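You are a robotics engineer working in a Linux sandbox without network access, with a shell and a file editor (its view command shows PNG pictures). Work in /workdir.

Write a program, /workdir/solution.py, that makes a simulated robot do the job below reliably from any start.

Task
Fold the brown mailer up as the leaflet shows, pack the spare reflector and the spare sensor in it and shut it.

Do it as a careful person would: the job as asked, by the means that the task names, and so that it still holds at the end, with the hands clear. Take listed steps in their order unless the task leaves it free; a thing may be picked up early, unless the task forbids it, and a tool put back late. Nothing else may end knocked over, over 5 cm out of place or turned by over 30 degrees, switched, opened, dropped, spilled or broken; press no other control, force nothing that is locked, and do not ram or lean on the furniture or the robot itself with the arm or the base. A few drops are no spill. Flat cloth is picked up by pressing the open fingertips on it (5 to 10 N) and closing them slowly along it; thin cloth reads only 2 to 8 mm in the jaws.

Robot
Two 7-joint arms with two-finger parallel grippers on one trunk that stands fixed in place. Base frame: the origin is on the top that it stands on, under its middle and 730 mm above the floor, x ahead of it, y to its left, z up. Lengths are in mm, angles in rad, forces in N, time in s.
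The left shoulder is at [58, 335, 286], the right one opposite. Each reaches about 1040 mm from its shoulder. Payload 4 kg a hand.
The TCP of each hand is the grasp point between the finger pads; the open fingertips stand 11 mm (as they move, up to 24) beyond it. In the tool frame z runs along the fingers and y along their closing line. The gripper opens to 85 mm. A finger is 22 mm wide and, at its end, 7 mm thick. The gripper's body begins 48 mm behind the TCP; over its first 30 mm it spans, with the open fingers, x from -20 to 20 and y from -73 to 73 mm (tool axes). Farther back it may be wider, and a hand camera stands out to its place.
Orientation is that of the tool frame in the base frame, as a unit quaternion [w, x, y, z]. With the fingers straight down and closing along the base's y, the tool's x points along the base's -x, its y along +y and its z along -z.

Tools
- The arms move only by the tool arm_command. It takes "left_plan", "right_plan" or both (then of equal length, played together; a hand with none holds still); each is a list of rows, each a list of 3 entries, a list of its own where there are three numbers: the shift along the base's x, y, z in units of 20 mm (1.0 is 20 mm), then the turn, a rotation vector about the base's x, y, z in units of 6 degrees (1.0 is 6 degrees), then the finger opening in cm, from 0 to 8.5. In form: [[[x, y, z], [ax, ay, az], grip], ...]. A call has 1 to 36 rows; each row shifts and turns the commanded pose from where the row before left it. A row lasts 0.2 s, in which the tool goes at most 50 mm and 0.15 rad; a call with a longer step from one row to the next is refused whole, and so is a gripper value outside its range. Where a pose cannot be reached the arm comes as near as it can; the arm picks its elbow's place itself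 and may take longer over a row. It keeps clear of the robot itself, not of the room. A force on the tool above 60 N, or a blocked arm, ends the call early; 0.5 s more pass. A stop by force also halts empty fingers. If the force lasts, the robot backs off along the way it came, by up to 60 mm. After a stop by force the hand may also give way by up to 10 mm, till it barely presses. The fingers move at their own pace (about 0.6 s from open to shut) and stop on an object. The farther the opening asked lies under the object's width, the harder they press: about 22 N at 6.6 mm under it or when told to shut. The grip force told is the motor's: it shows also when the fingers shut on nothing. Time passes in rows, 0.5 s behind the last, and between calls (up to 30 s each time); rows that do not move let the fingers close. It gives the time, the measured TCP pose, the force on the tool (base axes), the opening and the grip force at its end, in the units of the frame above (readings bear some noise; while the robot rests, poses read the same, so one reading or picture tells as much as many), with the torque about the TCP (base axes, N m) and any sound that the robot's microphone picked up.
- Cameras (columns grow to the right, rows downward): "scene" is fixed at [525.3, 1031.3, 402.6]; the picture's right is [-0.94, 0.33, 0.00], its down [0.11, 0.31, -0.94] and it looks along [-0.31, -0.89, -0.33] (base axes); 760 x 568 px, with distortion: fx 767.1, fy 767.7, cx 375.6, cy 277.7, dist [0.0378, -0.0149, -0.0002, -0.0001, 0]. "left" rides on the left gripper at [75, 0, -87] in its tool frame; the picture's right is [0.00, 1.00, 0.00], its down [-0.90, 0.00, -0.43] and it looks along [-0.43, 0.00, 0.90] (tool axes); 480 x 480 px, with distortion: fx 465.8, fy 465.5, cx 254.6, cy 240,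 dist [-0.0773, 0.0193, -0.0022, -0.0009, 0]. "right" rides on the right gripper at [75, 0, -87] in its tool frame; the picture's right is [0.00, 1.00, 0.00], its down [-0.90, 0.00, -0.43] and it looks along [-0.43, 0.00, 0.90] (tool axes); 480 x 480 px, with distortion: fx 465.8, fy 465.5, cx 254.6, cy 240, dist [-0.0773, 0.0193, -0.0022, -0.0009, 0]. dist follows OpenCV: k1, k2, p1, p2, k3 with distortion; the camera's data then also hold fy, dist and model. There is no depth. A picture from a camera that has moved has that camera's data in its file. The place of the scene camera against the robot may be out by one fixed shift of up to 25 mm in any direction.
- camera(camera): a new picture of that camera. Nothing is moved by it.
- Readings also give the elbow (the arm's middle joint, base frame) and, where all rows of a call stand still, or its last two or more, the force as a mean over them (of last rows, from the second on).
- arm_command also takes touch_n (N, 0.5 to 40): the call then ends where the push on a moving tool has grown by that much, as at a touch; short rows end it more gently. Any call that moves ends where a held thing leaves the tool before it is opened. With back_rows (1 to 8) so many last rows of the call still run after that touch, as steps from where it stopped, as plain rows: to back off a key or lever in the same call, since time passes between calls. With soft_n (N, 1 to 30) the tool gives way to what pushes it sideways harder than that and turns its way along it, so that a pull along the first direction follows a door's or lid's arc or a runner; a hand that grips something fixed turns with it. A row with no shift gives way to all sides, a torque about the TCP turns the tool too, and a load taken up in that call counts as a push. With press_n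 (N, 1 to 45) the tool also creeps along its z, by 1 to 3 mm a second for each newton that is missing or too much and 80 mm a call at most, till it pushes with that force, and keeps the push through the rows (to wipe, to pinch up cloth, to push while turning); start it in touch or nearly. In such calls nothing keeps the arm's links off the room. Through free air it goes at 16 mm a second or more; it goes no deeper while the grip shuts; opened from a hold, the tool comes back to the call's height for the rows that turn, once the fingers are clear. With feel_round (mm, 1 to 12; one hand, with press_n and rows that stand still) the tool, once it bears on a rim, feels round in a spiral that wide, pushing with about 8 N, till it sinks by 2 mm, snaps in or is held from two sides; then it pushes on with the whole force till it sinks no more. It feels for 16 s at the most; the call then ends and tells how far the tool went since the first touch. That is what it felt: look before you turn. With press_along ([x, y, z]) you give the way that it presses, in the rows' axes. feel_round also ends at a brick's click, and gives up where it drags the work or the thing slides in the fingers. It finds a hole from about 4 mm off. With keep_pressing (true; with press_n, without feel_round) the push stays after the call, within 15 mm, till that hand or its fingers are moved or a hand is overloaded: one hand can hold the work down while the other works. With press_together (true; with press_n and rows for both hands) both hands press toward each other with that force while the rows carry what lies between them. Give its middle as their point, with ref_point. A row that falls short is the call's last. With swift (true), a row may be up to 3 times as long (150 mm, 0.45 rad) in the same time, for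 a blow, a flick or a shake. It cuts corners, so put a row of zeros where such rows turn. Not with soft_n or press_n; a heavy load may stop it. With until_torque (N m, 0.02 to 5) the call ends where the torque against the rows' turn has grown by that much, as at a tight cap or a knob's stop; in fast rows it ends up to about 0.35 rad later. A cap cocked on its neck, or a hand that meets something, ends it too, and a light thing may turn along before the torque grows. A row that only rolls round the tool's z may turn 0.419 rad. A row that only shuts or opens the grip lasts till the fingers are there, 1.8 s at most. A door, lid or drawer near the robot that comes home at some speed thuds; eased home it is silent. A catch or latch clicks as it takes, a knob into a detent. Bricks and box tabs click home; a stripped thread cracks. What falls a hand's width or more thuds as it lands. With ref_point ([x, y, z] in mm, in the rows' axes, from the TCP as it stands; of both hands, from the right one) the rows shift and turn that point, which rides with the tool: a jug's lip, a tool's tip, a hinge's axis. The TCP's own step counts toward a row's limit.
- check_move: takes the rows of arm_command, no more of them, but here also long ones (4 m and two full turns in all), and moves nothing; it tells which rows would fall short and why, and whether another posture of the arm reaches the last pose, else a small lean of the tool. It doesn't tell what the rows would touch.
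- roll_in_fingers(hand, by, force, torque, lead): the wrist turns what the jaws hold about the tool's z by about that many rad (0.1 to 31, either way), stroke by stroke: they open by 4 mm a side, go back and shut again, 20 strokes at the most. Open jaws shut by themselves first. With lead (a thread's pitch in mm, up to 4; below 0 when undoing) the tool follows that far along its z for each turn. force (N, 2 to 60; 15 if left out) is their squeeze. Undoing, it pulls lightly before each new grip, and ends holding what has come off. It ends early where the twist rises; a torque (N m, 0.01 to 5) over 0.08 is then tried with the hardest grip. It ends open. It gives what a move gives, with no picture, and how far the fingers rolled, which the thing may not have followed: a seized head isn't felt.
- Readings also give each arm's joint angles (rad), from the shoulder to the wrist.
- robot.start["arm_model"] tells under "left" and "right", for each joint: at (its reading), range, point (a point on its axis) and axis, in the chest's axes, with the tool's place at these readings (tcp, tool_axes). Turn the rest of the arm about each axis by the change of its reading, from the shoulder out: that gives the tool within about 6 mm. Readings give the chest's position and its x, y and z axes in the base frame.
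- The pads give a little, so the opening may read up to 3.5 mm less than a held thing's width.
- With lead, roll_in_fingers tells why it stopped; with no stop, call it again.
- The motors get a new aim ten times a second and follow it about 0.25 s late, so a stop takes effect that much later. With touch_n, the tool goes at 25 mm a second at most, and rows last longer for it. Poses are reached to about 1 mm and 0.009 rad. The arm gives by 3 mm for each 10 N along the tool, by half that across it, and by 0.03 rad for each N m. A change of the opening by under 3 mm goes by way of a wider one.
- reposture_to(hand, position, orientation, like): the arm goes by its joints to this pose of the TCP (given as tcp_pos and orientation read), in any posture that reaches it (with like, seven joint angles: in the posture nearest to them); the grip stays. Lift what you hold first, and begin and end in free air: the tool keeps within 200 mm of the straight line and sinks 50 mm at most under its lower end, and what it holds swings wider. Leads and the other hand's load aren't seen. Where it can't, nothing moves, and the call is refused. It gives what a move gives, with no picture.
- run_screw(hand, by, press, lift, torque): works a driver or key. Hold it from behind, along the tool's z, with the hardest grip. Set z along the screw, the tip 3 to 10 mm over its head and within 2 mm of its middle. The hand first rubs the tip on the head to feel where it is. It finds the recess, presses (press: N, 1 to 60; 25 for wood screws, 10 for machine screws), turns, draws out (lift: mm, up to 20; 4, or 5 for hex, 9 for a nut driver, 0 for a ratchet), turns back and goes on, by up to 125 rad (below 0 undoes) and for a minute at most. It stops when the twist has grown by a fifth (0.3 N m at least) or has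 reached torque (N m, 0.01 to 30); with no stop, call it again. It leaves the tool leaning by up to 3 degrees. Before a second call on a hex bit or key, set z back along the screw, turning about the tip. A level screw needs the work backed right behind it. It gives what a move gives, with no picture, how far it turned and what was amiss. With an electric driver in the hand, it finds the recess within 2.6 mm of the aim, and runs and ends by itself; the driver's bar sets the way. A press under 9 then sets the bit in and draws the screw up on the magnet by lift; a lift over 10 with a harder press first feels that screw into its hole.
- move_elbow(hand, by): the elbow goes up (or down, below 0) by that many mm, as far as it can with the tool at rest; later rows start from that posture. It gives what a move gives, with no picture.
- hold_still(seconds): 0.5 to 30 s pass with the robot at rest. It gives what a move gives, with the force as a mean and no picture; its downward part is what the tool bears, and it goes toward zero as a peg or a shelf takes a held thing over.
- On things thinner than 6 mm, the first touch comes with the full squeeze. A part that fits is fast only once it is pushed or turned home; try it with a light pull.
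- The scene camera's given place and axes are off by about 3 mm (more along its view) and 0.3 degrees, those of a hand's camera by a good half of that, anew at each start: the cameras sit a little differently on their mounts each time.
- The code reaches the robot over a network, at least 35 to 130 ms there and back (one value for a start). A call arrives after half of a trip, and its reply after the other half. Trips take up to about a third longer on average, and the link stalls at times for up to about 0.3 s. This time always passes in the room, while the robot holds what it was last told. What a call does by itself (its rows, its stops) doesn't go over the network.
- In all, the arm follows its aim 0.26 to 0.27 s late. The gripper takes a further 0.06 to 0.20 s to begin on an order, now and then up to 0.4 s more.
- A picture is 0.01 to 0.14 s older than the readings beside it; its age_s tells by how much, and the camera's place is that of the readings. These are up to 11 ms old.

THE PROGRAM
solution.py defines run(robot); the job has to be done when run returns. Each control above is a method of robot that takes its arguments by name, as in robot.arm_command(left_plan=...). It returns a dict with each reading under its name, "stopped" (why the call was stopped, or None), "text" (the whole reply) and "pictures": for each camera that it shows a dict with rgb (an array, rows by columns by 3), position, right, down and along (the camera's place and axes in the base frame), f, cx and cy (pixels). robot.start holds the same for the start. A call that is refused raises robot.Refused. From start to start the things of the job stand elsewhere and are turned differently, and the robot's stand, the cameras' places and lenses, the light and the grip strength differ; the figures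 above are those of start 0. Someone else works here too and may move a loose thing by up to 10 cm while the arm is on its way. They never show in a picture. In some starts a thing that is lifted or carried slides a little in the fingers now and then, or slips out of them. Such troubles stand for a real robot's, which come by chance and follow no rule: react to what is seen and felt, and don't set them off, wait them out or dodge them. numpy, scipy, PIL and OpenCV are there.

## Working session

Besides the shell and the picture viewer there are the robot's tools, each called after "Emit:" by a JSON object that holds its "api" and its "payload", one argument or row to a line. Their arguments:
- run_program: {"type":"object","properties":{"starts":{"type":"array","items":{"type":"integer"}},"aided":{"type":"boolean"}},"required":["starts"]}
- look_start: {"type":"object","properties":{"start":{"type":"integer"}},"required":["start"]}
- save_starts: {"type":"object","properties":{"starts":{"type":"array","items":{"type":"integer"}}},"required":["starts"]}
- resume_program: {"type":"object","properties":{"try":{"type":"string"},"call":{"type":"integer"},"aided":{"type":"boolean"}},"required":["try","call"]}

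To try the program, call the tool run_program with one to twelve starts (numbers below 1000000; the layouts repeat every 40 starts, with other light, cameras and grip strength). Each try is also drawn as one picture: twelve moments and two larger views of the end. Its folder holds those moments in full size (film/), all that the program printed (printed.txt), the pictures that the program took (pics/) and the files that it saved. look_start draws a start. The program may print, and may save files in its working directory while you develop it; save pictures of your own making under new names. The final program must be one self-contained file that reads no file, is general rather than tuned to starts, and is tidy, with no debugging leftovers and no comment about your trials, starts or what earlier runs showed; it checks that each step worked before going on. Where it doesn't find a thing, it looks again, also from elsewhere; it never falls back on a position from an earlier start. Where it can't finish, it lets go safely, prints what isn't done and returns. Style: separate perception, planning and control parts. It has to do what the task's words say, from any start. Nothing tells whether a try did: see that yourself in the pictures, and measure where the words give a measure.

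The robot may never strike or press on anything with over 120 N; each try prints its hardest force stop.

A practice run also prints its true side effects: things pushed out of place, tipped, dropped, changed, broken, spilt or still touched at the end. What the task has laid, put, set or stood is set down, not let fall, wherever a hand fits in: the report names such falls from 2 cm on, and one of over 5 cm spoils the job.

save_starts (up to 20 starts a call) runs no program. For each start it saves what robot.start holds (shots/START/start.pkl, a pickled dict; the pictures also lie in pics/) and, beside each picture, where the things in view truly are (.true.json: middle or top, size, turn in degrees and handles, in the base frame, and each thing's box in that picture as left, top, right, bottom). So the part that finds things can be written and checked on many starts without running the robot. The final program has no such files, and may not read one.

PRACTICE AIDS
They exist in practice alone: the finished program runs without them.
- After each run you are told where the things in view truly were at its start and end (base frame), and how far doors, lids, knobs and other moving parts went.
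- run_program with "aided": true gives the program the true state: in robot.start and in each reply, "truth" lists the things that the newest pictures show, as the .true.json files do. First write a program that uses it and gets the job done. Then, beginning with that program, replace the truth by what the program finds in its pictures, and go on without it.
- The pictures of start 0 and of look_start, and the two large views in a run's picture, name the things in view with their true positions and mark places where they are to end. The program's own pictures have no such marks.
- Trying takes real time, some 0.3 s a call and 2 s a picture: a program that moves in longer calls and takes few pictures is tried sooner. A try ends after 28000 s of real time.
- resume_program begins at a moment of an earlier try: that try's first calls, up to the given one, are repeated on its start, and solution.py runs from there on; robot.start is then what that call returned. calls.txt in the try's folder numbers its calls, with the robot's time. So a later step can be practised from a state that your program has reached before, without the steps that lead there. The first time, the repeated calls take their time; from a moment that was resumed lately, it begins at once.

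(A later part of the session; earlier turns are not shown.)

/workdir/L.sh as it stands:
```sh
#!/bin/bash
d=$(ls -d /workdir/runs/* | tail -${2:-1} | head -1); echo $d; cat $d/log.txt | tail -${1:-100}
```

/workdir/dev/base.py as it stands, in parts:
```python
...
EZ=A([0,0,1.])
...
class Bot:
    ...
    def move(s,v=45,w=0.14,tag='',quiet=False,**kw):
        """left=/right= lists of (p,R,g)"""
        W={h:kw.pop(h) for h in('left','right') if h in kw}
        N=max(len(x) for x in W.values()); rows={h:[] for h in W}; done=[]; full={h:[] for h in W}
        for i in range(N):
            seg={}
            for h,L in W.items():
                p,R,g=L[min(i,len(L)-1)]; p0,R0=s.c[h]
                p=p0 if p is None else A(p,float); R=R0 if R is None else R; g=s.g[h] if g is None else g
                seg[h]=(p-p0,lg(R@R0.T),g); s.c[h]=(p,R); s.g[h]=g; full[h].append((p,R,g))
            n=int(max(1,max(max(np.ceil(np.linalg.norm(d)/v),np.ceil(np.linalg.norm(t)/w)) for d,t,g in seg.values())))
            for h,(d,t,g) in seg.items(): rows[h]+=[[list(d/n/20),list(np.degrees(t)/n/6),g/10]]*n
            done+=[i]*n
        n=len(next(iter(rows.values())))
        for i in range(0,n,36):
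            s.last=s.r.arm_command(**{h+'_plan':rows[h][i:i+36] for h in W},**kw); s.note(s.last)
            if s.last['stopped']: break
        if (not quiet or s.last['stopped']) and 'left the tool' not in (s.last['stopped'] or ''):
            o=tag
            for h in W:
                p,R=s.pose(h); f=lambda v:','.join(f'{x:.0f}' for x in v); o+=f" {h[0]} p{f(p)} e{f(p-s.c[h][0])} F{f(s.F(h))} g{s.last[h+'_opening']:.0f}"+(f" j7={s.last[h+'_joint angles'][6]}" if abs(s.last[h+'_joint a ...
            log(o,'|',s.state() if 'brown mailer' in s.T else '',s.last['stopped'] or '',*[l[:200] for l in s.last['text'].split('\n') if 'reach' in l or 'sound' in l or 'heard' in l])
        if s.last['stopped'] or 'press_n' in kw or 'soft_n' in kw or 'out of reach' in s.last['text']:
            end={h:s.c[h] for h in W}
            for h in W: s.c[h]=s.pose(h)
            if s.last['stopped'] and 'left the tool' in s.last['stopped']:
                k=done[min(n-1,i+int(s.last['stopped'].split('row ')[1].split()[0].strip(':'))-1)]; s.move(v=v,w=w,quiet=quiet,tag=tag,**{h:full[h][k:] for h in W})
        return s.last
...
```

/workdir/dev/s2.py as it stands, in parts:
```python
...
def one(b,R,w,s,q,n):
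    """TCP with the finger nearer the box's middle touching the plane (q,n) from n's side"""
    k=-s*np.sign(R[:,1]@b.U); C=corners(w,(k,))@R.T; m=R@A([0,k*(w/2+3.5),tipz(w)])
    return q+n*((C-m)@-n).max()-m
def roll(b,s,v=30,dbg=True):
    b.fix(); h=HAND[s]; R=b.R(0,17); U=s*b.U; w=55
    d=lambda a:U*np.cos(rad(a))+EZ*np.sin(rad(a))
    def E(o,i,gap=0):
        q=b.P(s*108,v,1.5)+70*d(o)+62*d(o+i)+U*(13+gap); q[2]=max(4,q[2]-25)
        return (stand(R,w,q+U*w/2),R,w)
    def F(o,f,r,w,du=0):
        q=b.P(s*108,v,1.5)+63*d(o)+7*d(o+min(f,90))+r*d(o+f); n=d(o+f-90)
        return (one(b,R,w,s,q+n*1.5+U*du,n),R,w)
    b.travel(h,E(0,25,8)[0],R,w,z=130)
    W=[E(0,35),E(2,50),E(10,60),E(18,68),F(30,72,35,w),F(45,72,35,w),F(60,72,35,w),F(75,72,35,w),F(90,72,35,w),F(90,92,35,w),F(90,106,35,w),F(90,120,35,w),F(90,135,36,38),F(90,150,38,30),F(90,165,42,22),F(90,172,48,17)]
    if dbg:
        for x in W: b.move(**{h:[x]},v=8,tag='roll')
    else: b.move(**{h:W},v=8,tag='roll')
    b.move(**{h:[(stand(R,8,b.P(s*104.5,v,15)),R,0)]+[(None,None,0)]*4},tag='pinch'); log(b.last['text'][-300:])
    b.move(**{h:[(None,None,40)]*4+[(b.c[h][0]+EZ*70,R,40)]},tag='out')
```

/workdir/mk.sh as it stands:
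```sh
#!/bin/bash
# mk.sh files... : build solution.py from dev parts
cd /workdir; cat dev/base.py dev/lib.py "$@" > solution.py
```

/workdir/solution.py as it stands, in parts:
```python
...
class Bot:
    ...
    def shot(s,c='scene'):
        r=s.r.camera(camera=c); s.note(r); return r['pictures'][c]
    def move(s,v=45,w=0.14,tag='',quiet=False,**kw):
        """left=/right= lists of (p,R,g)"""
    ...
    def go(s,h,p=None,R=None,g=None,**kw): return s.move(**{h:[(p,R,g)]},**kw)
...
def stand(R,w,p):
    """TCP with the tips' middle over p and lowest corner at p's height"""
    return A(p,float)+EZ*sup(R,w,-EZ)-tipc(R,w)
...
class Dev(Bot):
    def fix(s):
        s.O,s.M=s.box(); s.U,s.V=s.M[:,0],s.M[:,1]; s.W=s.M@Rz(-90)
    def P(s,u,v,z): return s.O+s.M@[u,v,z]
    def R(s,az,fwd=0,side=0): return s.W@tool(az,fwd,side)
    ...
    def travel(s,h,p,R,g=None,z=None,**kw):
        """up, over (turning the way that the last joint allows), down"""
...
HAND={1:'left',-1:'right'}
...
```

```bash
cd /workdir && ./L.sh 50 | cut -c1-220
```

```text
/workdir/runs/025_start14
pinch l p184,100,54 e0,0,-1 F-0,0,-0 g3 r p189,-109,56 e2,-0,0 F-1,-1,1 g3 | box 277,-3,2 91 t0 lfe=87 rfe=87 lbe=90 rbe=90 rO=1 rT=1 rI=31 
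slide l p288,104,56 e0,-0,0 F0,-0,-0 g3 r p290,-106,56 e2,-1,1 F1,-0,2 g3 | box 380,-1,2 90 t0 lfe=87 rfe=87 lbe=90 rbe=90 rO=1 rT=1 rI=31 
box 380,-1,2 90 t0 lfe=87 rfe=87 lbe=90 rbe=90 rO=1 rT=1 rI=31
slide l p304,104,61 e-0,-1,1 F-1,0,0 g3 r p306,-105,62 e1,-1,2 F0,-1,1 g3 j7=2.697 | box 380,-1,2 90 t1 B=15 lfe=87 rfe=87 lbe=90 rbe=90 rT=1 rI=31 
box 380,-1,2 90 t1 B=15 lfe=87 rfe=87 lbe=90 rbe=90 rT=1 rI=31
slide l p285,104,60 e-1,-1,1 F-2,0,1 g3 r p287,-106,60 e1,-1,1 F2,-1,2 g3 j7=2.8 | box 345,-2,2 90 t0 B=31 lfe=87 rfe=87 lbe=90 rbe=90 rT=1 rI=31 
box 345,-2,2 90 t0 B=31 lfe=87 rfe=87 lbe=90 rbe=90 rT=1 rI=31
slide l p238,104,56 e1,-1,1 F-0,3,6 g3 r p237,-105,57 e-0,-1,2 F1,-2,-2 g3 j7=2.794 | box 281,-2,2 89 t0 B=47 lfe=87 rfe=87 lbe=91 rbe=90 rT=1 rI=31 
box 281,-2,2 89 t0 B=47 lfe=87 rfe=87 lbe=91 rbe=90 rT=1 rI=31
open r p272,-105,102 e1,-0,2 F-1,0,-0 g40 j7=2.766 | box 281,-2,2 90 t0 B=47 lfe=87 rfe=87 lbe=89 rbe=90 rT=1 rI=31 
pinch r p212,-105,68 e1,-1,-0 F-1,-2,0 g3 | box 281,-2,2 89 t0 B=47 lfe=87 rfe=87 lbe=91 rbe=90 rT=1 rI=31 
open l p271,104,100 e1,-1,-0 F-0,1,0 g40 | box 282,0,2 90 t0 B=46 lfe=87 rfe=87 lbe=91 rbe=89 rT=1 rI=31 
pinch l p211,105,69 e-0,0,0 F-0,2,-1 g3 | box 282,-1,2 90 t0 B=47 lfe=87 rfe=87 lbe=91 rbe=90 rT=1 rI=31 
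stroke l p230,105,67 e-0,0,2 F0,2,3 g3 r p230,-104,67 e-0,0,1 F-1,-1,2 g3 | box 281,-1,2 89 t0 B=62 lfe=87 rfe=87 lbe=91 rbe=89 rT=1 rI=31 
stroke l p247,105,61 e-1,0,3 F1,3,6 g3 r p247,-105,60 e-1,-0,2 F-1,-3,6 g3 | box 281,-1,2 89 t0 B=79 lfe=87 rfe=87 lbe=91 rbe=89 rT=1 rI=31 
stroke l p257,105,54 e-1,0,4 F-0,1,8 g3 r p258,-105,52 e0,-0,2 F1,-3,10 g3 j7=2.648 | box 280,-1,2 90 t0 B=90 lfe=87 rfe=87 lbe=91 rbe=89 rT=1 rI=31 
open l p286,104,100 e-1,-1,0 F1,-0,-1 g40 | box 281,-1,2 90 t0 B=90 lfe=87 rfe=87 lbe=91 rbe=89 rT=1 rI=31 
roll l p258,269,36 e1,1,1 F-1,5,3 g54 | box 281,-1,2 89 t0 F=80 B=90 lfe=87 lbe=91 rbe=89 rT=1 rI=36 
roll l p259,256,50 e2,0,0 F-0,2,-0 g55 | box 281,-1,2 89 t0 F=80 B=90 lfe=87 lbe=91 rbe=89 rO=3 rT=5 rI=47 
roll l p258,237,70 e1,-1,1 F-0,2,0 g55 | box 281,-1,2 89 t0 B=90 lfe=87 lbe=91 rbe=89 rO=10 rT=8 rI=56 
roll l p258,218,82 e1,-1,0 F1,1,-0 g55 | box 281,-1,2 89 t0 B=90 lfe=87 lbe=91 rbe=89 rO=18 rT=10 rI=61 
roll l p258,193,96 e1,-0,1 F0,2,-0 g55 | box 281,-1,2 89 t0 B=90 lfe=87 rfe=87 lbe=91 rbe=89 rO=32 rT=11 rI=65 
roll l p258,169,107 e1,-1,1 F-0,1,1 g55 | box 281,-1,2 89 t0 B=90 lfe=87 rfe=87 lbe=91 rbe=89 rO=49 rT=11 rI=63 
roll l p258,146,111 e1,-0,1 F-1,1,2 g55 | box 281,-1,2 89 t0 B=90 lfe=87 rfe=87 lbe=92 rbe=89 rO=64 rT=10 rI=62 
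roll l p259,122,110 e2,-0,1 F-2,0,2 g55 | box 281,-1,2 89 t0 B=90 lfe=87 rfe=87 lbe=92 rbe=89 rO=80 rT=10 rI=61 
roll l p259,99,103 e2,-1,1 F-0,2,2 g55 | box 282,-1,2 89 t0 B=90 lfe=87 rfe=90 lbe=92 rbe=90 rO=90 rT=12 rI=65 
roll l p259,96,89 e2,-0,2 F0,1,3 g55 | box 282,-1,2 89 t0 B=90 lfe=87 rfe=90 lbe=92 rbe=90 rO=90 rT=13 rI=84 
roll l p259,96,81 e3,0,1 F0,1,3 g55 | box 282,-1,2 89 t0 B=90 lfe=87 rfe=90 lbe=92 rbe=90 rO=90 rT=12 rI=98 
roll l p260,98,72 e3,-0,0 F0,1,2 g55 | box 282,-1,2 89 t0 B=90 lfe=87 rfe=90 lbe=92 rbe=90 rO=90 rT=11 rI=110 
roll l p260,93,65 e2,0,0 F0,-1,2 g38 | box 281,-1,2 89 t0 B=90 lfe=87 rfe=89 lbe=91 rbe=90 rO=89 rT=10 rI=123 
roll l p258,94,58 e0,-0,1 F-0,0,3 g32 | box 281,0,2 90 t0 B=90 lfe=87 rfe=90 lbe=91 rbe=90 rO=90 rT=17 rI=128 
roll l p258,98,53 e0,-0,4 F-1,1,12 g24 | box 281,0,2 90 t0 B=90 lfe=87 rfe=90 lbe=91 rbe=90 rO=90 rT=32 rI=126 
roll l p258,101,43 e0,1,2 F0,1,4 g17 | box 280,0,2 90 t0 B=90 lfe=87 rfe=90 lbe=90 rbe=90 rO=90 rT=47 rI=123 
pinch l p258,104,42 e-0,1,0 F0,3,1 g9 | box 280,-1,2 90 t0 B=90 lfe=87 rfe=90 lbe=91 rbe=90 rO=90 rT=57 rI=122 
 3.1
right_finger_force: 23.9
right_joint angles: [0.297, 0.878, -0.333, 1.815, -0.127, 1.087, 2.646]
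right_elbow: [369.2, -241.8, 558.4]
left joints allow a turn about the tool's z of: [5.061, -3.665]
chest position: [-0.1, 0.1, 285.9]
chest axes: [[1.0, 0.0, 0.0], [0.0, 1.0, 0.0], [0.0, 0.0, 1.0]]
out l p258,104,113 e-0,0,2 F-1,0,0 g40 | box 278,1,2 91 t0 B=90 lfe=87 rfe=87 lbe=90 rbe=89 rO=52 rT=27 rI=74 
```

```bash
cd /workdir
tail -30 runs/025_start14/calls.txt | cut -c1-22 | tr '\n' ';'; python - <<'E'
s=open('/workdir/dev/s2.py').read()
s=s.replace("def roll(b,s,v=30,dbg=True)","def roll(b,s,v=30,dbg=False)").replace("R=b.R(0,17); U=","R=b.R(180,33); U=")
a=s.index("    b.move(**{h:[(stand(R,8,b.P(s*104.5,v,15))")
s=s[:a]+'''    b.move(**{h:[(stand(R,10,b.P(s*104.5,v+3,18)),R,10)]+[(None,None,10)]*3},tag='pinch')
    for z in (14,11,9,7,5,3): b.go(h,stand(R,10,b.P(s*104.5,v+3,z)),v=2,tag='palm%d'%z)
    b.move(**{h:[(None,None,0)]*4},tag='squeeze')
    b.move(**{h:[(None,None,40)]*4+[(b.c[h][0]-R[:,2]*70,R,40)]},tag='out')
'''
open('/workdir/dev/s2.py','w').write(s)
E
cat > dev/m.py <<'E'
def run(robot):
    b=Dev(robot); b.shot(); b.fix(); b.g['right']=0; b.c['right'][0][2]-=2
    b.travel('left',b.P(260,0,170),b.R(180,33),z=170); roll(b,1); b.shot()
E
./mk.sh dev/s1.py dev/s2.py dev/m.py && python dev/fake.py solution.py
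```

```text
84 194.8 s arm_command;85 197.8 s arm_command;86 200.8 s arm_command;87 202.1 s arm_command;88 203.4 s arm_command;89 204.4 s arm_command;90 206.8 s arm_command;91 206.9 s camera;92 213.6 s arm_command;93 216.2 s arm_command;94 217.4 s arm_command;95 218.7 s arm_command;96 220.1 s arm_command;97 221.3 s arm_command;98 222.7 s arm_command;99 224.1 s arm_command;100 225.5 s arm_comman;101 226.8 s arm_comman;102 228.0 s arm_comman;103 229.0 s arm_comman;104 230.0 s arm_comman;105 231.0 s arm_comman;106 232.4 s arm_comman;107 234.2 s arm_comman;108 236.1 s arm_comman;109 237.2 s arm_comman;110 238.6 s arm_comman;111 240.2 s arm_comman;112 242.5 s arm_comman;113 242.6 s camera;calls 15
```

Emit:
{"api": "resume_program", "payload": {
  "try": "025_start14",
  "call": 90,
  "aided": true
}}

```text
start 14: the program ran to its end; ended at 233 s after 15 calls; force stops 0; side effects: mailer left back ear is still touched; mailer right roll is still touched; mailer right inner is still touched; picture: runs/026_start14/film.png
truly, at the start (base frame, mm): brown mailer middle [279.0, 33.0, 2.0], turned 102.0 degrees; spare reflector middle [207.0, 354.0, 9.0], turned 82.0 degrees; brown mailer inside top [275.0, 32.0, 3.0], turned 102.0 degrees; spare sensor middle [159.0, -261.0, 11.0], turned 146.0 degrees; brown mailer left front ear middle [401.0, -79.0, 2.0], turned to -0.0 degrees (shut 90.0, open 0.0); brown mailer right front ear middle [346.0, 185.0, 2.0], turned to -0.0 degrees (shut 90.0, open 0.0); brown mailer left wall top middle [315.0, -138.0, 2.0], turned to 0.0 degrees (shut 90.0, open 0.0); brown mailer left outer wall middle [307.0, -104.0, 2.0], turned to 0.0 degrees (shut 90.0, open 0.0); brown mailer left inner wall middle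 [321.0, -172.0, 2.0], turned to 0.0 degrees (shut 90.0, open 0.0); brown mailer front wall middle [375.0, 53.0, 2.0], turned to 0.0 degrees (shut 90.0, open 0.0); brown mailer right outer wall middle [251.0, 170.0, 2.0], turned to 0.0 degrees (shut 90.0, open 0.0); brown mailer right wall top middle [244.0, 204.0, 2.0], turned to 0.0 degrees (shut 90.0, open 0.0); brown mailer right inner wall middle [237.0, 238.0, 2.0], turned to 0.0 degrees (shut 90.0, open 0.0); brown mailer left back ear middle [212.0, -118.0, 2.0], turned to 0.0 degrees (shut 90.0, open 0.0); brown mailer right back ear middle [157.0, 146.0, 2.0], turned to 0.0 degrees (shut 90.0, open 0.0); brown mailer back wall middle [183.0, 13.0, 2.0], turned to -0.0 degrees (shut 90.0, open 0.0)
truly, at the end (base frame, mm): brown mailer middle [281.0, 0.0, 2.0], turned 89.0 degrees; spare reflector middle [207.0, 354.0, 9.0], turned 82.0 degrees; spare sensor middle [159.0, -261.0, 11.0], turned 146.0 degrees; brown mailer left back ear middle [243.0, -104.0, 32.0], turned to 91.2 degrees (shut 90.0, open 0.0); brown mailer right inner wall middle [282.0, 90.0, 63.0], turned to 80.0 degrees (shut 90.0, open 0.0); brown mailer right wall top middle [283.0, 122.0, 66.0], turned to 34.1 degrees (shut 90.0, open 0.0); brown mailer right front ear middle [323.0, 106.0, 35.0], turned to 87.2 degrees (shut 90.0, open 0.0); brown mailer right outer wall middle [283.0, 116.0, 32.0], turned to 76.6 degrees (shut 90.0, open 0.0); brown mailer left front ear middle [320.0, -107.0, 35.0], turned to 87.2 degrees (shut 90.0, open 0.0); brown mailer left outer wall middle [279.0, -140.0, 2.0], turned to 0.2 degrees (shut 90.0, open 0.0); brown mailer right back ear middle [246.0, 106.0, 32.0], turned to 89.2 degrees (shut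 90.0, open 0.0); brown mailer left wall top middle [278.0, -175.0, 2.0], turned to 0.0 degrees (shut 90.0, open 0.0); brown mailer left lid wing middle [213.0, -119.0, 131.0], turned to 0.4 degrees (shut 90.0, open 0.0); brown mailer right lid wing middle [216.0, 122.0, 131.0], turned to 0.1 degrees (shut 90.0, open 0.0); brown mailer back wall middle [214.0, 1.0, 33.0], turned to 90.1 degrees (shut 90.0, open 0.0); brown mailer left inner wall middle [278.0, -209.0, 2.0], turned to -0.0 degrees (shut 90.0, open 0.0)
truly, parts that move: brown mailer left front ear turns from 90 (shut) to 0 (open) degrees: -0 at the start, -0 to 87.4 on the way, 87.2 at the end; brown mailer right front ear turns from 90 (shut) to 0 (open) degrees: -0 at the start, -0 to 90.1 on the way, 87.2 at the end; brown mailer left wall top turns from 90 (shut) to 0 (open) degrees: 0 at the start, 0 to 0 on the way, 0 at the end; brown mailer left outer wall turns from 90 (shut) to 0 (open) degrees: 0 at the start, 0 to 0.5 on the way, 0.2 at the end; brown mailer left inner wall turns from 90 (shut) to 0 (open) degrees: 0 at the start, 0 to 0 on the way, -0 at the end; brown mailer front wall turns from 90 (shut) to 0 (open) degrees: 0 at the start, 0 to 80 on the way, 80 at the end; brown mailer right outer wall turns from 90 (shut) to 0 (open) degrees: 0 at the start, 0 to 90.4 on the way, 76.6 at the end; brown mailer right wall top turns from 90 (shut) to 0 (open) degrees: 0 at the start, 0 to 59.5 on the way, 34.1 at the end
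```

```bash
cd /workdir && ./L.sh 50 | cut -c1-250
```

```text
/workdir/runs/026_start14
roll l p266,100,46 e0,-0,8 F-1,2,22 g21 | box 280,0,2 90 t0 B=90 lfe=87 rfe=90 lbe=91 rbe=90 rO=90 rT=39 rI=125 
pinch l p264,104,44 e0,-0,-1 F-0,2,0 g13 | box 278,1,2 90 t0 B=90 lfe=87 rfe=90 lbe=90 rbe=90 rO=90 rT=51 rI=123 
palm14 l p264,104,41 e1,1,1 F1,5,6 g11 | box 279,1,2 90 t0 B=90 lfe=87 rfe=90 lbe=90 rbe=90 rO=90 rT=55 rI=122 
palm11 l p264,105,39 e1,1,1 F0,4,6 g11 | box 279,1,2 90 t0 B=90 lfe=87 rfe=90 lbe=90 rbe=90 rO=90 rT=56 rI=121 
palm9 l p264,105,37 e1,1,2 F-1,4,6 g11 | box 279,1,2 90 t0 B=90 lfe=87 rfe=90 lbe=90 rbe=90 rO=90 rT=56 rI=121 
palm7 l p264,105,35 e1,1,2 F1,4,6 g11 | box 279,1,2 90 t0 B=90 lfe=87 rfe=90 lbe=90 rbe=90 rO=90 rT=57 rI=121 
palm5 l p264,105,34 e1,1,3 F1,4,11 g11 | box 279,1,2 90 t0 B=90 lfe=87 rfe=90 lbe=90 rbe=90 rO=90 rT=57 rI=120 
palm3 l p264,105,34 e1,1,5 F-0,5,16 g11 | box 279,1,2 90 t0 B=90 lfe=87 rfe=90 lbe=90 rbe=90 rO=90 rT=58 rI=120 
squeeze l p264,105,34 e1,1,5 F-0,5,15 g9 | box 278,1,2 90 t0 B=90 lfe=87 rfe=90 lbe=90 rbe=90 rO=90 rT=60 rI=120 
out l p302,103,88 e1,0,0 F1,0,1 g40 | box 281,0,2 89 t0 B=90 lfe=87 rfe=87 lbe=91 rbe=89 rO=77 rT=34 rI=80 
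```

```bash
cd /workdir
python - <<'E'
s=open('/workdir/dev/s2.py').read()
s=s[:s.index('def roll(')]+'''def roll(b,s,v=30,dbg=True):
    b.fix(); h=HAND[s]; R=b.R(0,17); U=s*b.U; w=28
    d=lambda a:U*np.cos(rad(a))+EZ*np.sin(rad(a))
    def E(o,i,gap=0):
        q=b.P(s*108,v,1.5)+70*d(o)+62*d(o+i)+U*(13+gap); q[2]=max(4,q[2]-25)
        return (stand(R,w,q+U*w/2),R,w)
    def F(o,t,i,r,w=w):
        q=b.P(s*108,v,1.5)+63*d(o)+7*d(o+t)+r*d(o+t+i); n=d(o+t+i-90)
        return (one(b,R,w,s,q+n*1.5,n),R,w)
    b.travel(h,E(0,25,8)[0],R,w,z=130)
    b.move(**{h:[E(0,35),E(2,50),E(10,60),E(18,68),F(30,10,62,33),F(45,10,62,28),F(60,10,62,22),F(75,10,62,17),F(90,10,62,15)]},v=8,tag='roll')
    W=[F(91,25,62,16),F(91,40,62,17),F(91,55,62,18),F(91,70,62,19),F(91,85,62,20),F(91,95,60,22),F(90,92,72,32,22),F(90,90,84,44,15)]
    if dbg:
        for x in W: b.move(**{h:[x]},v=3,tag='roll')
    else: b.move(**{h:W},v=3,tag='roll')
    b.move(**{h:[(stand(R,8,b.P(s*104.5,v,14)),R,0)]+[(None,None,0)]*4},tag='pinch')
    b.move(**{h:[(None,None,30)]*4+[(b.c[h][0]-R[:,2]*70,R,30)]},tag='out')
'''
open('/workdir/dev/s2.py','w').write(s)
s=open('/workdir/dev/base.py').read()
s=s.replace("if 'reach' in l or 'sound' in l or 'heard' in l","if 'reach' in l or 'sound' in l or 'heard' in l or 'click' in l")
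open('/workdir/dev/base.py','w').write(s)
E
cat > dev/m.py <<'E'
def run(robot):
    b=Dev(robot); b.shot(); b.fix(); b.g['right']=0; b.c['right'][0][2]-=2
    b.travel('left',b.P(260,0,170),b.R(0,17),z=170); roll(b,1); b.shot()
E
./mk.sh dev/s1.py dev/s2.py dev/m.py && python dev/fake.py solution.py
```

```text
calls 15
```

Emit:
{"api": "resume_program", "payload": {
  "try": "025_start14",
  "call": 90,
  "aided": true
}}

```text
start 14: the program ran to its end; ended at 236 s after 15 calls; force stops 0; side effects: mailer left back ear is still touched; mailer right inner is still touched; picture: runs/027_start14/film.png
truly, at the start (base frame, mm): brown mailer middle [279.0, 33.0, 2.0], turned 102.0 degrees; spare reflector middle [207.0, 354.0, 9.0], turned 82.0 degrees; brown mailer inside top [275.0, 32.0, 3.0], turned 102.0 degrees; spare sensor middle [159.0, -261.0, 11.0], turned 146.0 degrees; brown mailer left front ear middle [401.0, -79.0, 2.0], turned to -0.0 degrees (shut 90.0, open 0.0); brown mailer right front ear middle [346.0, 185.0, 2.0], turned to -0.0 degrees (shut 90.0, open 0.0); brown mailer left wall top middle [315.0, -138.0, 2.0], turned to 0.0 degrees (shut 90.0, open 0.0); brown mailer left outer wall middle [307.0, -104.0, 2.0], turned to 0.0 degrees (shut 90.0, open 0.0); brown mailer left inner wall middle [321.0, -172.0, 2.0], turned to 0.0 degrees (shut 90.0, open 0.0); brown mailer front wall middle [375.0, 53.0, 2.0], turned to 0.0 degrees (shut 90.0, open 0.0); brown mailer right outer wall middle [251.0, 170.0, 2.0], turned to 0.0 degrees (shut 90.0, open 0.0); brown mailer right wall top middle [244.0, 204.0, 2.0], turned to 0.0 degrees (shut 90.0, open 0.0); brown mailer right inner wall middle [237.0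, 238.0, 2.0], turned to 0.0 degrees (shut 90.0, open 0.0); brown mailer left back ear middle [212.0, -118.0, 2.0], turned to 0.0 degrees (shut 90.0, open 0.0); brown mailer right back ear middle [157.0, 146.0, 2.0], turned to 0.0 degrees (shut 90.0, open 0.0); brown mailer back wall middle [183.0, 13.0, 2.0], turned to -0.0 degrees (shut 90.0, open 0.0)
truly, at the end (base frame, mm): brown mailer middle [283.0, 0.0, 2.0], turned 88.0 degrees; spare sensor middle [159.0, -261.0, 11.0], turned 146.0 degrees; brown mailer left back ear middle [243.0, -103.0, 32.0], turned to 91.8 degrees (shut 90.0, open 0.0); brown mailer right inner wall middle [286.0, 110.0, 71.0], turned to 76.2 degrees (shut 90.0, open 0.0); brown mailer right wall top middle [287.0, 140.0, 60.0], turned to 27.9 degrees (shut 90.0, open 0.0); brown mailer left front ear middle [320.0, -108.0, 35.0], turned to 87.2 degrees (shut 90.0, open 0.0); brown mailer left outer wall middle [278.0, -140.0, 2.0], turned to 0.4 degrees (shut 90.0, open 0.0); brown mailer right lid wing middle [220.0, 123.0, 131.0], turned to 0.1 degrees (shut 90.0, open 0.0); brown mailer right outer wall middle [286.0, 124.0, 29.0], turned to 59.8 degrees (shut 90.0, open 0.0); brown mailer right back ear middle [249.0, 106.0, 32.0], turned to 89.2 degrees (shut 90.0, open 0.0); brown mailer right front ear middle [326.0, 105.0, 35.0], turned to 87.2 degrees (shut 90.0, open 0.0); brown mailer left wall top middle [277.0, -175.0, 2.0], turned to 0.0 degrees (shut 90.0, open 0.0); brown mailer left lid wing middle [213.0, -118.0, 131.0], turned to 0.4 degrees (shut 90.0, open 0.0); brown mailer back wall middle [216.0, 2.0, 33.0], turned to 90.1 degrees (shut 90.0, open 0.0); brown mailer left inner wall middle [276.0, -209.0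, 2.0], turned to -0.0 degrees (shut 90.0, open 0.0); brown mailer lid middle [216.0, 2.0, 130.0], turned to -0.2 degrees (shut 90.0, open 0.0)
truly, parts that move: brown mailer left front ear turns from 90 (shut) to 0 (open) degrees: -0 at the start, -0 to 87.3 on the way, 87.2 at the end; brown mailer right front ear turns from 90 (shut) to 0 (open) degrees: -0 at the start, -0 to 90 on the way, 87.2 at the end; brown mailer left wall top turns from 90 (shut) to 0 (open) degrees: 0 at the start, 0 to 0 on the way, 0 at the end; brown mailer left outer wall turns from 90 (shut) to 0 (open) degrees: 0 at the start, 0 to 0.4 on the way, 0.4 at the end; brown mailer left inner wall turns from 90 (shut) to 0 (open) degrees: 0 at the start, 0 to 0 on the way, -0 at the end; brown mailer front wall turns from 90 (shut) to 0 (open) degrees: 0 at the start, 0 to 80 on the way, 80 at the end; brown mailer right outer wall turns from 90 (shut) to 0 (open) degrees: 0 at the start, 0 to 90.4 on the way, 59.8 at the end; brown mailer right wall top turns from 90 (shut) to 0 (open) degrees: 0 at the start, 0 to 57.4 on the way, 27.9 at the end
```

```bash
cd /workdir && ./L.sh 50 | cut -c1-250
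```

```text
/workdir/runs/027_start14
roll l p261,110,104 e1,-1,0 F-0,0,3 g28 | box 281,-1,2 89 t0 B=90 lfe=87 rfe=87 lbe=92 rbe=89 rO=76 rT=12 rI=78 
roll l p261,104,99 e1,-0,-0 F-1,1,3 g28 | box 281,-1,2 89 t0 B=90 lfe=87 rfe=87 lbe=92 rbe=89 rO=80 rT=12 rI=86 
roll l p260,100,94 e1,-2,0 F0,0,4 g29 | box 281,-1,2 89 t0 B=90 lfe=87 rfe=88 lbe=92 rbe=89 rO=85 rT=11 rI=91 
roll l p260,97,87 e1,-2,-0 F1,1,4 g28 | box 281,-1,2 89 t0 B=90 lfe=87 rfe=89 lbe=92 rbe=90 rO=88 rT=11 rI=102 
roll l p261,98,81 e1,-1,0 F0,-0,3 g28 | box 281,-1,2 89 t0 B=90 lfe=87 rfe=89 lbe=92 rbe=90 rO=89 rT=11 rI=114 
roll l p261,100,74 e1,-2,0 F-2,-1,2 g28 | box 281,-1,2 89 t0 B=90 lfe=87 rfe=90 lbe=92 rbe=90 rO=90 rT=11 rI=127 
roll l p261,100,70 e1,-3,1 F-1,-2,6 g28 | box 281,-1,2 89 t0 B=90 lfe=87 rfe=90 lbe=92 rbe=90 rO=90 rT=14 rI=129 
roll l p262,98,60 e2,-2,2 F1,0,8 g23 | box 281,0,2 89 t0 B=90 lfe=87 rfe=90 lbe=91 rbe=90 rO=90 rT=28 rI=126 
roll l p261,102,46 e1,0,1 F1,2,6 g16 | box 281,0,2 89 t0 B=90 lfe=87 rfe=90 lbe=91 rbe=90 rO=90 rT=47 rI=122 
pinch l p261,105,43 e1,1,3 F2,6,8 g9 | box 281,0,2 89 t0 B=90 lfe=87 rfe=90 lbe=91 rbe=90 rO=90 rT=57 rI=122 
out l p281,103,107 e0,-1,-1 F0,-1,1 g30 | box 283,0,2 88 t0 B=90 lfe=87 rfe=87 lbe=92 rbe=89 rO=60 rT=28 rI=76 
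```

```bash
cd /workdir
python - <<'E'
s=open('/workdir/dev/s2.py').read()
a=s.index("    b.move(**{h:[E(0,35),E(2,50)"); e=s.index("    if dbg:\n        for x in W: b.move(**{h:[x]},v=3")
s=s[:a]+'''    b.move(**{h:[E(0,35),E(2,50),E(10,60),E(18,68)]+[F(o,10,62,36) for o in (30,45,60,75,90)]},v=8,tag='pass1')
    b.move(**{h:[F(75,7,52,36),F(60,4,40,36),F(52,2,36,34)]},v=8,tag='back')
    b.move(**{h:[F(58,3,40,22),F(66,4,44,13)]},v=6,tag='slide')
    W=[F(80,4,44,13),F(92,6,46,14),F(93,25,55,15),F(93,42,55,15),F(93,60,55,15),F(92,78,55,16),F(92,95,55,17),F(91,110,50,19),F(90,92,72,32,22),F(90,90,84,44,15)]
'''+s[e:]
open('/workdir/dev/s2.py','w').write(s)
E
./mk.sh dev/s1.py dev/s2.py dev/m.py && python dev/fake.py solution.py
```

```text
calls 19
```

Emit:
{"api": "resume_program", "payload": {
  "try": "025_start14",
  "call": 90,
  "aided": true
}}

```text
start 14: the program ran to its end; ended at 259 s after 25 calls; force stops 0; side effects: mailer left back ear is still touched; mailer right inner is still touched; picture: runs/028_start14/film.png
truly, at the start (base frame, mm): brown mailer middle [279.0, 33.0, 2.0], turned 102.0 degrees; spare reflector middle [207.0, 354.0, 9.0], turned 82.0 degrees; brown mailer inside top [275.0, 32.0, 3.0], turned 102.0 degrees; spare sensor middle [159.0, -261.0, 11.0], turned 146.0 degrees; brown mailer left front ear middle [401.0, -79.0, 2.0], turned to -0.0 degrees (shut 90.0, open 0.0); brown mailer right front ear middle [346.0, 185.0, 2.0], turned to -0.0 degrees (shut 90.0, open 0.0); brown mailer left wall top middle [315.0, -138.0, 2.0], turned to 0.0 degrees (shut 90.0, open 0.0); brown mailer left outer wall middle [307.0, -104.0, 2.0], turned to 0.0 degrees (shut 90.0, open 0.0); brown mailer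 left inner wall middle [321.0, -172.0, 2.0], turned to 0.0 degrees (shut 90.0, open 0.0); brown mailer front wall middle [375.0, 53.0, 2.0], turned to 0.0 degrees (shut 90.0, open 0.0); brown mailer right outer wall middle [251.0, 170.0, 2.0], turned to 0.0 degrees (shut 90.0, open 0.0); brown mailer right wall top middle [244.0, 204.0, 2.0], turned to 0.0 degrees (shut 90.0, open 0.0); brown mailer right inner wall middle [237.0, 238.0, 2.0], turned to 0.0 degrees (shut 90.0, open 0.0); brown mailer left back ear middle [212.0, -118.0, 2.0], turned to 0.0 degrees (shut 90.0, open 0.0); brown mailer right back ear middle [157.0, 146.0, 2.0], turned to 0.0 degrees (shut 90.0, open 0.0); brown mailer back wall middle [183.0, 13.0, 2.0], turned to -0.0 degrees (shut 90.0, open 0.0)
truly, at the end (base frame, mm): brown mailer middle [286.0, -2.0, 2.0], turned 87.0 degrees; spare sensor middle [159.0, -261.0, 11.0], turned 146.0 degrees; brown mailer left back ear middle [244.0, -104.0, 33.0], turned to 92.9 degrees (shut 90.0, open 0.0); brown mailer right inner wall middle [291.0, 101.0, 78.0], turned to 84.2 degrees (shut 90.0, open 0.0); brown mailer right wall top middle [292.0, 129.0, 64.0], turned to 6.5 degrees (shut 90.0, open 0.0); brown mailer right lid wing middle [221.0, 121.0, 131.0], turned to 0.1 degrees (shut 90.0, open 0.0); brown mailer left front ear middle [323.0, -110.0, 36.0], turned to 87.2 degrees (shut 90.0, open 0.0); brown mailer left outer wall middle [280.0, -142.0, 2.0], turned to 0.5 degrees (shut 90.0, open 0.0); brown mailer right outer wall middle [292.0, 117.0, 31.0], turned to 69.0 degrees (shut 90.0, open 0.0); brown mailer right back ear middle [253.0, 105.0, 33.0], turned to 89.2 degrees (shut 90.0, open 0.0); brown mailer right front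 ear middle [332.0, 102.0, 36.0], turned to 87.2 degrees (shut 90.0, open 0.0); brown mailer left wall top middle [278.0, -177.0, 2.0], turned to 0.0 degrees (shut 90.0, open 0.0); brown mailer left lid wing middle [210.0, -119.0, 131.0], turned to 0.4 degrees (shut 90.0, open 0.0); brown mailer back wall middle [219.0, 1.0, 34.0], turned to 88.1 degrees (shut 90.0, open 0.0); brown mailer left inner wall middle [277.0, -211.0, 3.0], turned to -0.0 degrees (shut 90.0, open 0.0); brown mailer lid middle [216.0, 1.0, 130.0], turned to -0.2 degrees (shut 90.0, open 0.0)
truly, parts that move: brown mailer left front ear turns from 90 (shut) to 0 (open) degrees: -0 at the start, -0 to 87.3 on the way, 87.2 at the end; brown mailer right front ear turns from 90 (shut) to 0 (open) degrees: -0 at the start, -0 to 90.2 on the way, 87.2 at the end; brown mailer left wall top turns from 90 (shut) to 0 (open) degrees: 0 at the start, 0 to 0 on the way, 0 at the end; brown mailer left outer wall turns from 90 (shut) to 0 (open) degrees: 0 at the start, 0 to 0.5 on the way, 0.5 at the end; brown mailer left inner wall turns from 90 (shut) to 0 (open) degrees: 0 at the start, 0 to 0 on the way, -0 at the end; brown mailer front wall turns from 90 (shut) to 0 (open) degrees: 0 at the start, 0 to 81.5 on the way, 81.5 at the end; brown mailer right outer wall turns from 90 (shut) to 0 (open) degrees: 0 at the start, 0 to 90.4 on the way, 69 at the end; brown mailer right wall top turns from 90 (shut) to 0 (open) degrees: 0 at the start, 0 to 16.4 on the way, 6.5 at the end
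```

```bash
cd /workdir && ./L.sh 50 | cut -c1-250
```

```text
/workdir/runs/028_start14
pass1 l p260,91,109 e0,-0,-1 F1,2,1 g28 | box 281,-1,2 89 t0 B=90 lfe=87 rfe=90 lbe=91 rbe=90 rO=90 rT=11 rI=60 
back l p261,178,112 e-0,-0,-2 F-0,-1,0 g28 | box 281,-1,2 89 t0 B=90 lfe=87 rfe=87 lbe=91 rbe=89 rO=53 rT=2 rI=35 
slide l p261,154,103 e0,-1,-1 F0,1,2 g28 | box 281,-1,2 89 t0 B=90 lfe=87 rfe=87 lbe=91 rbe=89 rO=66 rT=5 rI=45 
roll l p261,132,107 e0,-2,-1 F-0,0,0 g28 | box 281,-1,2 89 t0 B=90 lfe=87 rfe=88 lbe=91 rbe=89 rO=82 rT=4 rI=39 
roll l p261,113,106 e1,-1,-1 F-0,2,1 g28 | box 282,-1,2 89 t0 B=90 lfe=87 rfe=90 lbe=92 rbe=90 rO=90 rT=6 rI=41 
roll l p260,103,100 e0,-1,0 F0,2,4 g30 | box 282,-1,2 89 t0 B=90 lfe=87 rfe=90 lbe=92 rbe=90 rO=90 rT=10 rI=52 
roll l p260,99,96 e0,-2,1 F-2,-1,6 g31 | box 282,-1,2 89 t0 B=90 lfe=87 rfe=90 lbe=92 rbe=90 rO=90 rT=10 rI=61 
roll l p261,97,90 e1,-2,1 F-1,0,7 g31 | box 282,-1,2 89 t0 B=90 lfe=87 rfe=90 lbe=92 rbe=90 rO=90 rT=10 rI=64 
roll l p261,98,83 e1,-2,2 F-2,0,8 g33 | box 282,-1,2 89 t0 B=90 lfe=87 rfe=90 lbe=92 rbe=90 rO=90 rT=10 rI=65 
roll l p261,101,76 e1,-2,2 F-2,-0,8 g33 | box 282,-1,2 89 t0 B=90 lfe=87 rfe=89 lbe=92 rbe=90 rO=88 rT=11 rI=74 
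roll l p261,104,71 e1,-2,2 F-2,0,8 g34 | box 282,-1,2 89 t0 B=90 lfe=87 rfe=88 lbe=92 rbe=89 rO=85 rT=11 rI=84 
roll l p260,100,61 e0,-0,2 F-2,4,11 g35 | box 282,-1,2 89 t0 B=90 lfe=87 rfe=90 lbe=92 rbe=90 rO=90 rT=9 rI=96 
roll l p260,99,52 e1,-3,7 F-4,2,23 g39 | box 282,-1,2 89 t0 B=90 lfe=87 rfe=90 lbe=92 rbe=90 rO=90 rT=16 rI=121 
pinch l p261,100,47 e1,-3,6 F-2,-5,19 g44 | box 283,1,2 90 t0 F=82 B=88 lfe=87 rfe=89 lbe=91 rbe=89 rO=87 rT=11 rI=118 
out l p280,106,106 e-0,2,-1 F1,0,0 g32 | box 286,-2,2 87 t0 B=88 lfe=87 rfe=87 lbe=93 rbe=89 rO=67 rT=6 rI=83 
```

```bash
cd /workdir
python - <<'E'
s=open('/workdir/dev/s2.py').read()
s=s[:s.index('def roll(')]+'''def roll(b,s,v=30,dbg=True):
    b.fix(); h=HAND[s]; R=b.R(0,17); U=s*b.U
    d=lambda a:U*np.cos(rad(a))+EZ*np.sin(rad(a))
    def E(o,i,gap=0):
        q=b.P(s*108,v,1.5)+70*d(o)+62*d(o+i)+U*(13+gap); q[2]=max(4,q[2]-25)
        return (stand(R,0,q),R,0)
    def F(o,t,i,r,w=0):
        q=b.P(s*108,v,1.5)+63*d(o)+7*d(o+t)+r*d(o+t+i); n=d(o+t+i-90)
        return (one(b,R,w,s,q+n*1.5,n),R,w)
    T=lambda u,z:(stand(R,0,b.P(s*u,v,z)),R,0)
    def run(W,tag,v):
        if dbg:
            for x in W: b.move(**{h:[x]},v=v,tag=tag)
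        else: b.move(**{h:W},v=v,tag=tag)
    b.travel(h,E(0,25,8)[0],R,0,z=130)
    b.move(**{h:[E(0,35),E(2,50),E(10,60),E(18,68)]+[F(o,10,62,36) for o in (30,45,60,75,90)]},v=8,tag='pass1')
    b.move(**{h:[F(75,7,52,36),F(60,4,40,36),F(52,2,36,34)]},v=8,tag='back')
    b.move(**{h:[F(58,3,40,20),F(66,4,44,8),F(80,4,44,7)]},v=6,tag='slide')
    run([T(108,80),T(104,77),T(101,74),T(99,70),T(98,66),T(98,62),T(98,58)],'crease',2)
    b.move(**{h:[T(100,70),T(125,80),T(160,80),(None,None,50),(None,None,50)]},v=8,tag='off')
    b.move(**{h:[F(42,42,30,35,50),F(60,50,40,35,50),F(75,58,46,35,50),F(90,66,52,35,50)]},v=8,tag='roll')
    run([F(90,75,60,36,38),F(90,85,65,38,30),F(90,90,75,42,22),F(90,90,84,46,15)],'roll',4)
    b.move(**{h:[(stand(R,8,b.P(s*104.5,v,14)),R,0)]+[(None,None,0)]*4},tag='pinch')
    b.move(**{h:[(None,None,30)]*4+[(b.c[h][0]-R[:,2]*70,R,30)]},tag='out')
'''
open('/workdir/dev/s2.py','w').write(s)
E
./mk.sh dev/s1.py dev/s2.py dev/m.py && python dev/fake.py solution.py
```

```text
calls 22
```

Emit:
{"api": "resume_program", "payload": {
  "try": "025_start14",
  "call": 90,
  "aided": true
}}

```text
start 14: the program ran to its end; ended at 256 s after 24 calls; force stops 0; side effects: mailer left back ear is still touched; mailer right inner is still touched; picture: runs/029_start14/film.png
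truly, at the start (base frame, mm): brown mailer middle [279.0, 33.0, 2.0], turned 102.0 degrees; spare reflector middle [207.0, 354.0, 9.0], turned 82.0 degrees; brown mailer inside top [275.0, 32.0, 3.0], turned 102.0 degrees; spare sensor middle [159.0, -261.0, 11.0], turned 146.0 degrees; brown mailer left front ear middle [401.0, -79.0, 2.0], turned to -0.0 degrees (shut 90.0, open 0.0); brown mailer right front ear middle [346.0, 185.0, 2.0], turned to -0.0 degrees (shut 90.0, open 0.0); brown mailer left wall top middle [315.0, -138.0, 2.0], turned to 0.0 degrees (shut 90.0, open 0.0); brown mailer left outer wall middle [307.0, -104.0, 2.0], turned to 0.0 degrees (shut 90.0, open 0.0); brown mailer left inner wall middle [321.0, -172.0, 2.0], turned to 0.0 degrees (shut 90.0, open 0.0); brown mailer front wall middle [375.0, 53.0, 2.0], turned to 0.0 degrees (shut 90.0, open 0.0); brown mailer right outer wall middle [251.0, 170.0, 2.0], turned to 0.0 degrees (shut 90.0, open 0.0); brown mailer right wall top middle [244.0, 204.0, 2.0], turned to 0.0 degrees (shut 90.0, open 0.0); brown mailer right inner wall middle [237.0, 238.0, 2.0], turned to 0.0 degrees (shut 90.0, open 0.0); brown mailer left back ear middle [212.0, -118.0, 2.0], turned to 0.0 degrees (shut 90.0, open 0.0); brown mailer right back ear middle [157.0, 146.0, 2.0], turned to 0.0 degrees (shut 90.0, open 0.0); brown mailer back wall middle [183.0, 13.0, 2.0], turned to -0.0 degrees (shut 90.0, open 0.0)
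truly, at the end (base frame, mm): brown mailer middle [279.0, -1.0, 2.0], turned 90.0 degrees; spare sensor middle [159.0, -261.0, 11.0], turned 146.0 degrees; brown mailer left back ear middle [243.0, -105.0, 32.0], turned to 90.6 degrees (shut 90.0, open 0.0); brown mailer right inner wall middle [279.0, 112.0, 71.0], turned to 62.1 degrees (shut 90.0, open 0.0); brown mailer right wall top middle [279.0, 142.0, 58.0], turned to 42.4 degrees (shut 90.0, open 0.0); brown mailer left front ear middle [319.0, -107.0, 35.0], turned to 87.1 degrees (shut 90.0, open 0.0); brown mailer left outer wall middle [280.0, -141.0, 2.0], turned to 0.5 degrees (shut 90.0, open 0.0); brown mailer right lid wing middle [212.0, 120.0, 131.0], turned to 0.1 degrees (shut 90.0, open 0.0); brown mailer right outer wall middle [279.0, 125.0, 28.0], turned to 56.5 degrees (shut 90.0, open 0.0); brown mailer right front ear middle [319.0, 106.0, 35.0], turned to 87.2 degrees (shut 90.0, open 0.0); brown mailer right back ear middle [243.0, 105.0, 32.0], turned to 89.2 degrees (shut 90.0, open 0.0); brown mailer left wall top middle [280.0, -176.0, 2.0], turned to 0.0 degrees (shut 90.0, open 0.0); brown mailer left lid wing middle [212.0, -121.0, 131.0], turned to 0.4 degrees (shut 90.0, open 0.0); brown mailer back wall middle [213.0, -1.0, 33.0], turned to 89.5 degrees (shut 90.0, open 0.0); brown mailer left inner wall middle [280.0, -210.0, 3.0], turned to -0.0 degrees (shut 90.0, open 0.0); brown mailer lid middle [212.0, -1.0, 130.0], turned to -0.2 degrees (shut 90.0, open 0.0)
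truly, parts that move: brown mailer left front ear turns from 90 (shut) to 0 (open) degrees: -0 at the start, -0 to 87.3 on the way, 87.1 at the end; brown mailer right front ear turns from 90 (shut) to 0 (open) degrees: -0 at the start, -0 to 95.3 on the way, 87.2 at the end; brown mailer left wall top turns from 90 (shut) to 0 (open) degrees: 0 at the start, 0 to 0 on the way, 0 at the end; brown mailer left outer wall turns from 90 (shut) to 0 (open) degrees: 0 at the start, 0 to 0.5 on the way, 0.5 at the end; brown mailer left inner wall turns from 90 (shut) to 0 (open) degrees: 0 at the start, 0 to 0 on the way, -0 at the end; brown mailer front wall turns from 90 (shut) to 0 (open) degrees: 0 at the start, 0 to 84 on the way, 84 at the end; brown mailer right outer wall turns from 90 (shut) to 0 (open) degrees: 0 at the start, 0 to 90.6 on the way, 56.5 at the end; brown mailer right wall top turns from 90 (shut) to 0 (open) degrees: 0 at the start, 0 to 77.1 on the way, 42.4 at the end
```

```bash
cd /workdir && ./L.sh 50 | cut -c1-250
```

```text
/workdir/runs/029_start14
pass1 l p261,76,111 e1,-1,-0 F-0,1,2 g0 | box 281,-1,2 89 t0 B=90 lfe=87 rfe=90 lbe=92 rbe=90 rO=90 rT=10 rI=59 
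back l p262,164,113 e1,-1,-1 F0,1,-0 g0 | box 281,-1,2 89 t0 B=90 lfe=87 rfe=87 lbe=92 rbe=89 rO=52 rT=2 rI=36 
slide l p261,121,102 e1,-2,-1 F0,1,2 g0 | box 281,-1,2 89 t0 B=90 lfe=87 rfe=87 lbe=92 rbe=89 rO=80 rT=5 rI=42 
crease l p261,106,105 e1,-1,-1 F0,1,0 g0 | box 281,-1,2 89 t0 B=90 lfe=87 rfe=90 lbe=92 rbe=90 rO=90 rT=4 rI=37 
crease l p261,103,103 e1,0,-0 F-0,4,4 g0 | box 281,-1,2 89 t0 B=90 lfe=87 rfe=90 lbe=92 rbe=90 rO=90 rT=8 rI=45 
crease l p261,101,101 e1,1,1 F0,7,6 g0 | box 281,-1,2 89 t0 B=90 lfe=87 rfe=91 lbe=92 rbe=92 rO=90 rT=13 rI=54 
crease l p261,98,98 e1,0,2 F-2,5,10 g0 | box 281,-1,2 89 t0 B=90 lfe=87 rfe=92 lbe=92 rbe=98 rO=91 rT=25 rI=60 
crease l p261,96,96 e1,-1,4 F-1,2,12 g0 | box 281,-1,2 89 t0 B=90 lfe=87 rfe=93 lbe=92 rbe=98 rO=91 rT=44 rI=53 
crease l p261,95,92 e1,-2,4 F-4,1,14 g0 | box 281,-1,2 89 t0 B=90 lfe=87 rfe=95 lbe=92 rbe=98 rO=91 rT=67 rI=48 
crease l p261,95,92 e1,-2,8 F-4,-1,24 g0 | box 281,-1,2 89 t0 B=90 lfe=87 rfe=95 lbe=92 rbe=97 rO=91 rT=68 rI=48 
off l p262,158,105 e1,-1,-1 F1,0,1 g50 | box 281,-1,2 89 t0 B=90 lfe=87 rfe=87 lbe=92 rbe=89 rO=58 rT=35 rI=33 
roll l p260,94,76 e1,-2,-0 F0,-0,2 g50 | box 281,-1,2 89 t0 B=90 lfe=87 rfe=92 lbe=92 rbe=90 rO=90 rT=61 rI=54 
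roll l p261,92,66 e1,-1,-1 F0,0,2 g38 | box 281,-1,2 89 t0 B=90 lfe=87 rfe=89 lbe=92 rbe=90 rO=88 rT=71 rI=62 
roll l p260,96,59 e-0,1,1 F0,1,1 g32 | box 280,0,2 90 t0 B=90 lfe=87 rfe=89 lbe=91 rbe=90 rO=88 rT=70 rI=78 
roll l p260,99,50 e0,0,1 F0,0,2 g23 | box 280,0,2 90 t0 F=84 B=90 lfe=87 rfe=90 lbe=91 rbe=90 rO=89 rT=77 rI=86 
roll l p260,101,45 e0,-0,3 F0,-0,8 g16 | box 280,-1,2 90 t0 F=84 B=90 lfe=87 rfe=90 lbe=91 rbe=90 rO=89 rT=75 rI=97 
pinch l p261,104,45 e1,-0,4 F2,2,11 g10 | box 280,-1,2 90 t0 B=90 lfe=87 rfe=90 lbe=91 rbe=90 rO=90 rT=69 rI=111 
out l p280,105,108 e-0,2,0 F-0,-0,1 g31 | box 279,-1,2 90 t0 B=90 lfe=87 rfe=87 lbe=91 rbe=89 rO=57 rT=42 rI=62 
```

```bash
cd /workdir
tail -8 runs/029_start14/calls.txt | cut -c1-22 | tr '\n' ';'; sed -i "s/\['now'\]:.0f}\" for k,v in SH/['now']:.1f}\" for k,v in SH/" dev/base.py
cat > dev/m.py <<'E'
def run(robot):
    b=Dev(robot); b.shot(); b.fix(); b.g['right']=0; b.c['right'][0][2]-=2; b.g['left']=15; h='left'; v=30
    def at(tilt,z,w,du=0):
        R=b.R(0,17,-tilt); return (stand(R,9,b.P(104.5+du,v,z)),R,w)
    for tag,x in (('low',at(0,6,13)),('shut',at(0,6,0)),('tilt3',at(3,6,0,1)),('tilt6',at(6,6,0,2)),('tilt9',at(9,5,0,3)),('loose',at(9,5,10,3)),('back',at(0,5,10))):
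        b.move(**{h:[x]*3},v=3,tag=tag)
    R=b.c[h][1]; b.move(**{h:[(None,None,30)]*4+[(b.c[h][0]-R[:,2]*70,R,30)]},tag='out')
E
./mk.sh dev/s1.py dev/s2.py dev/m.py && python dev/fake.py solution.py
```

```text
107 246.6 s arm_comman;108 247.4 s arm_comman;109 249.0 s arm_comman;110 249.8 s arm_comman;111 251.4 s arm_comman;112 253.0 s arm_comman;113 255.6 s arm_comman;114 255.7 s camera;calls 11
```

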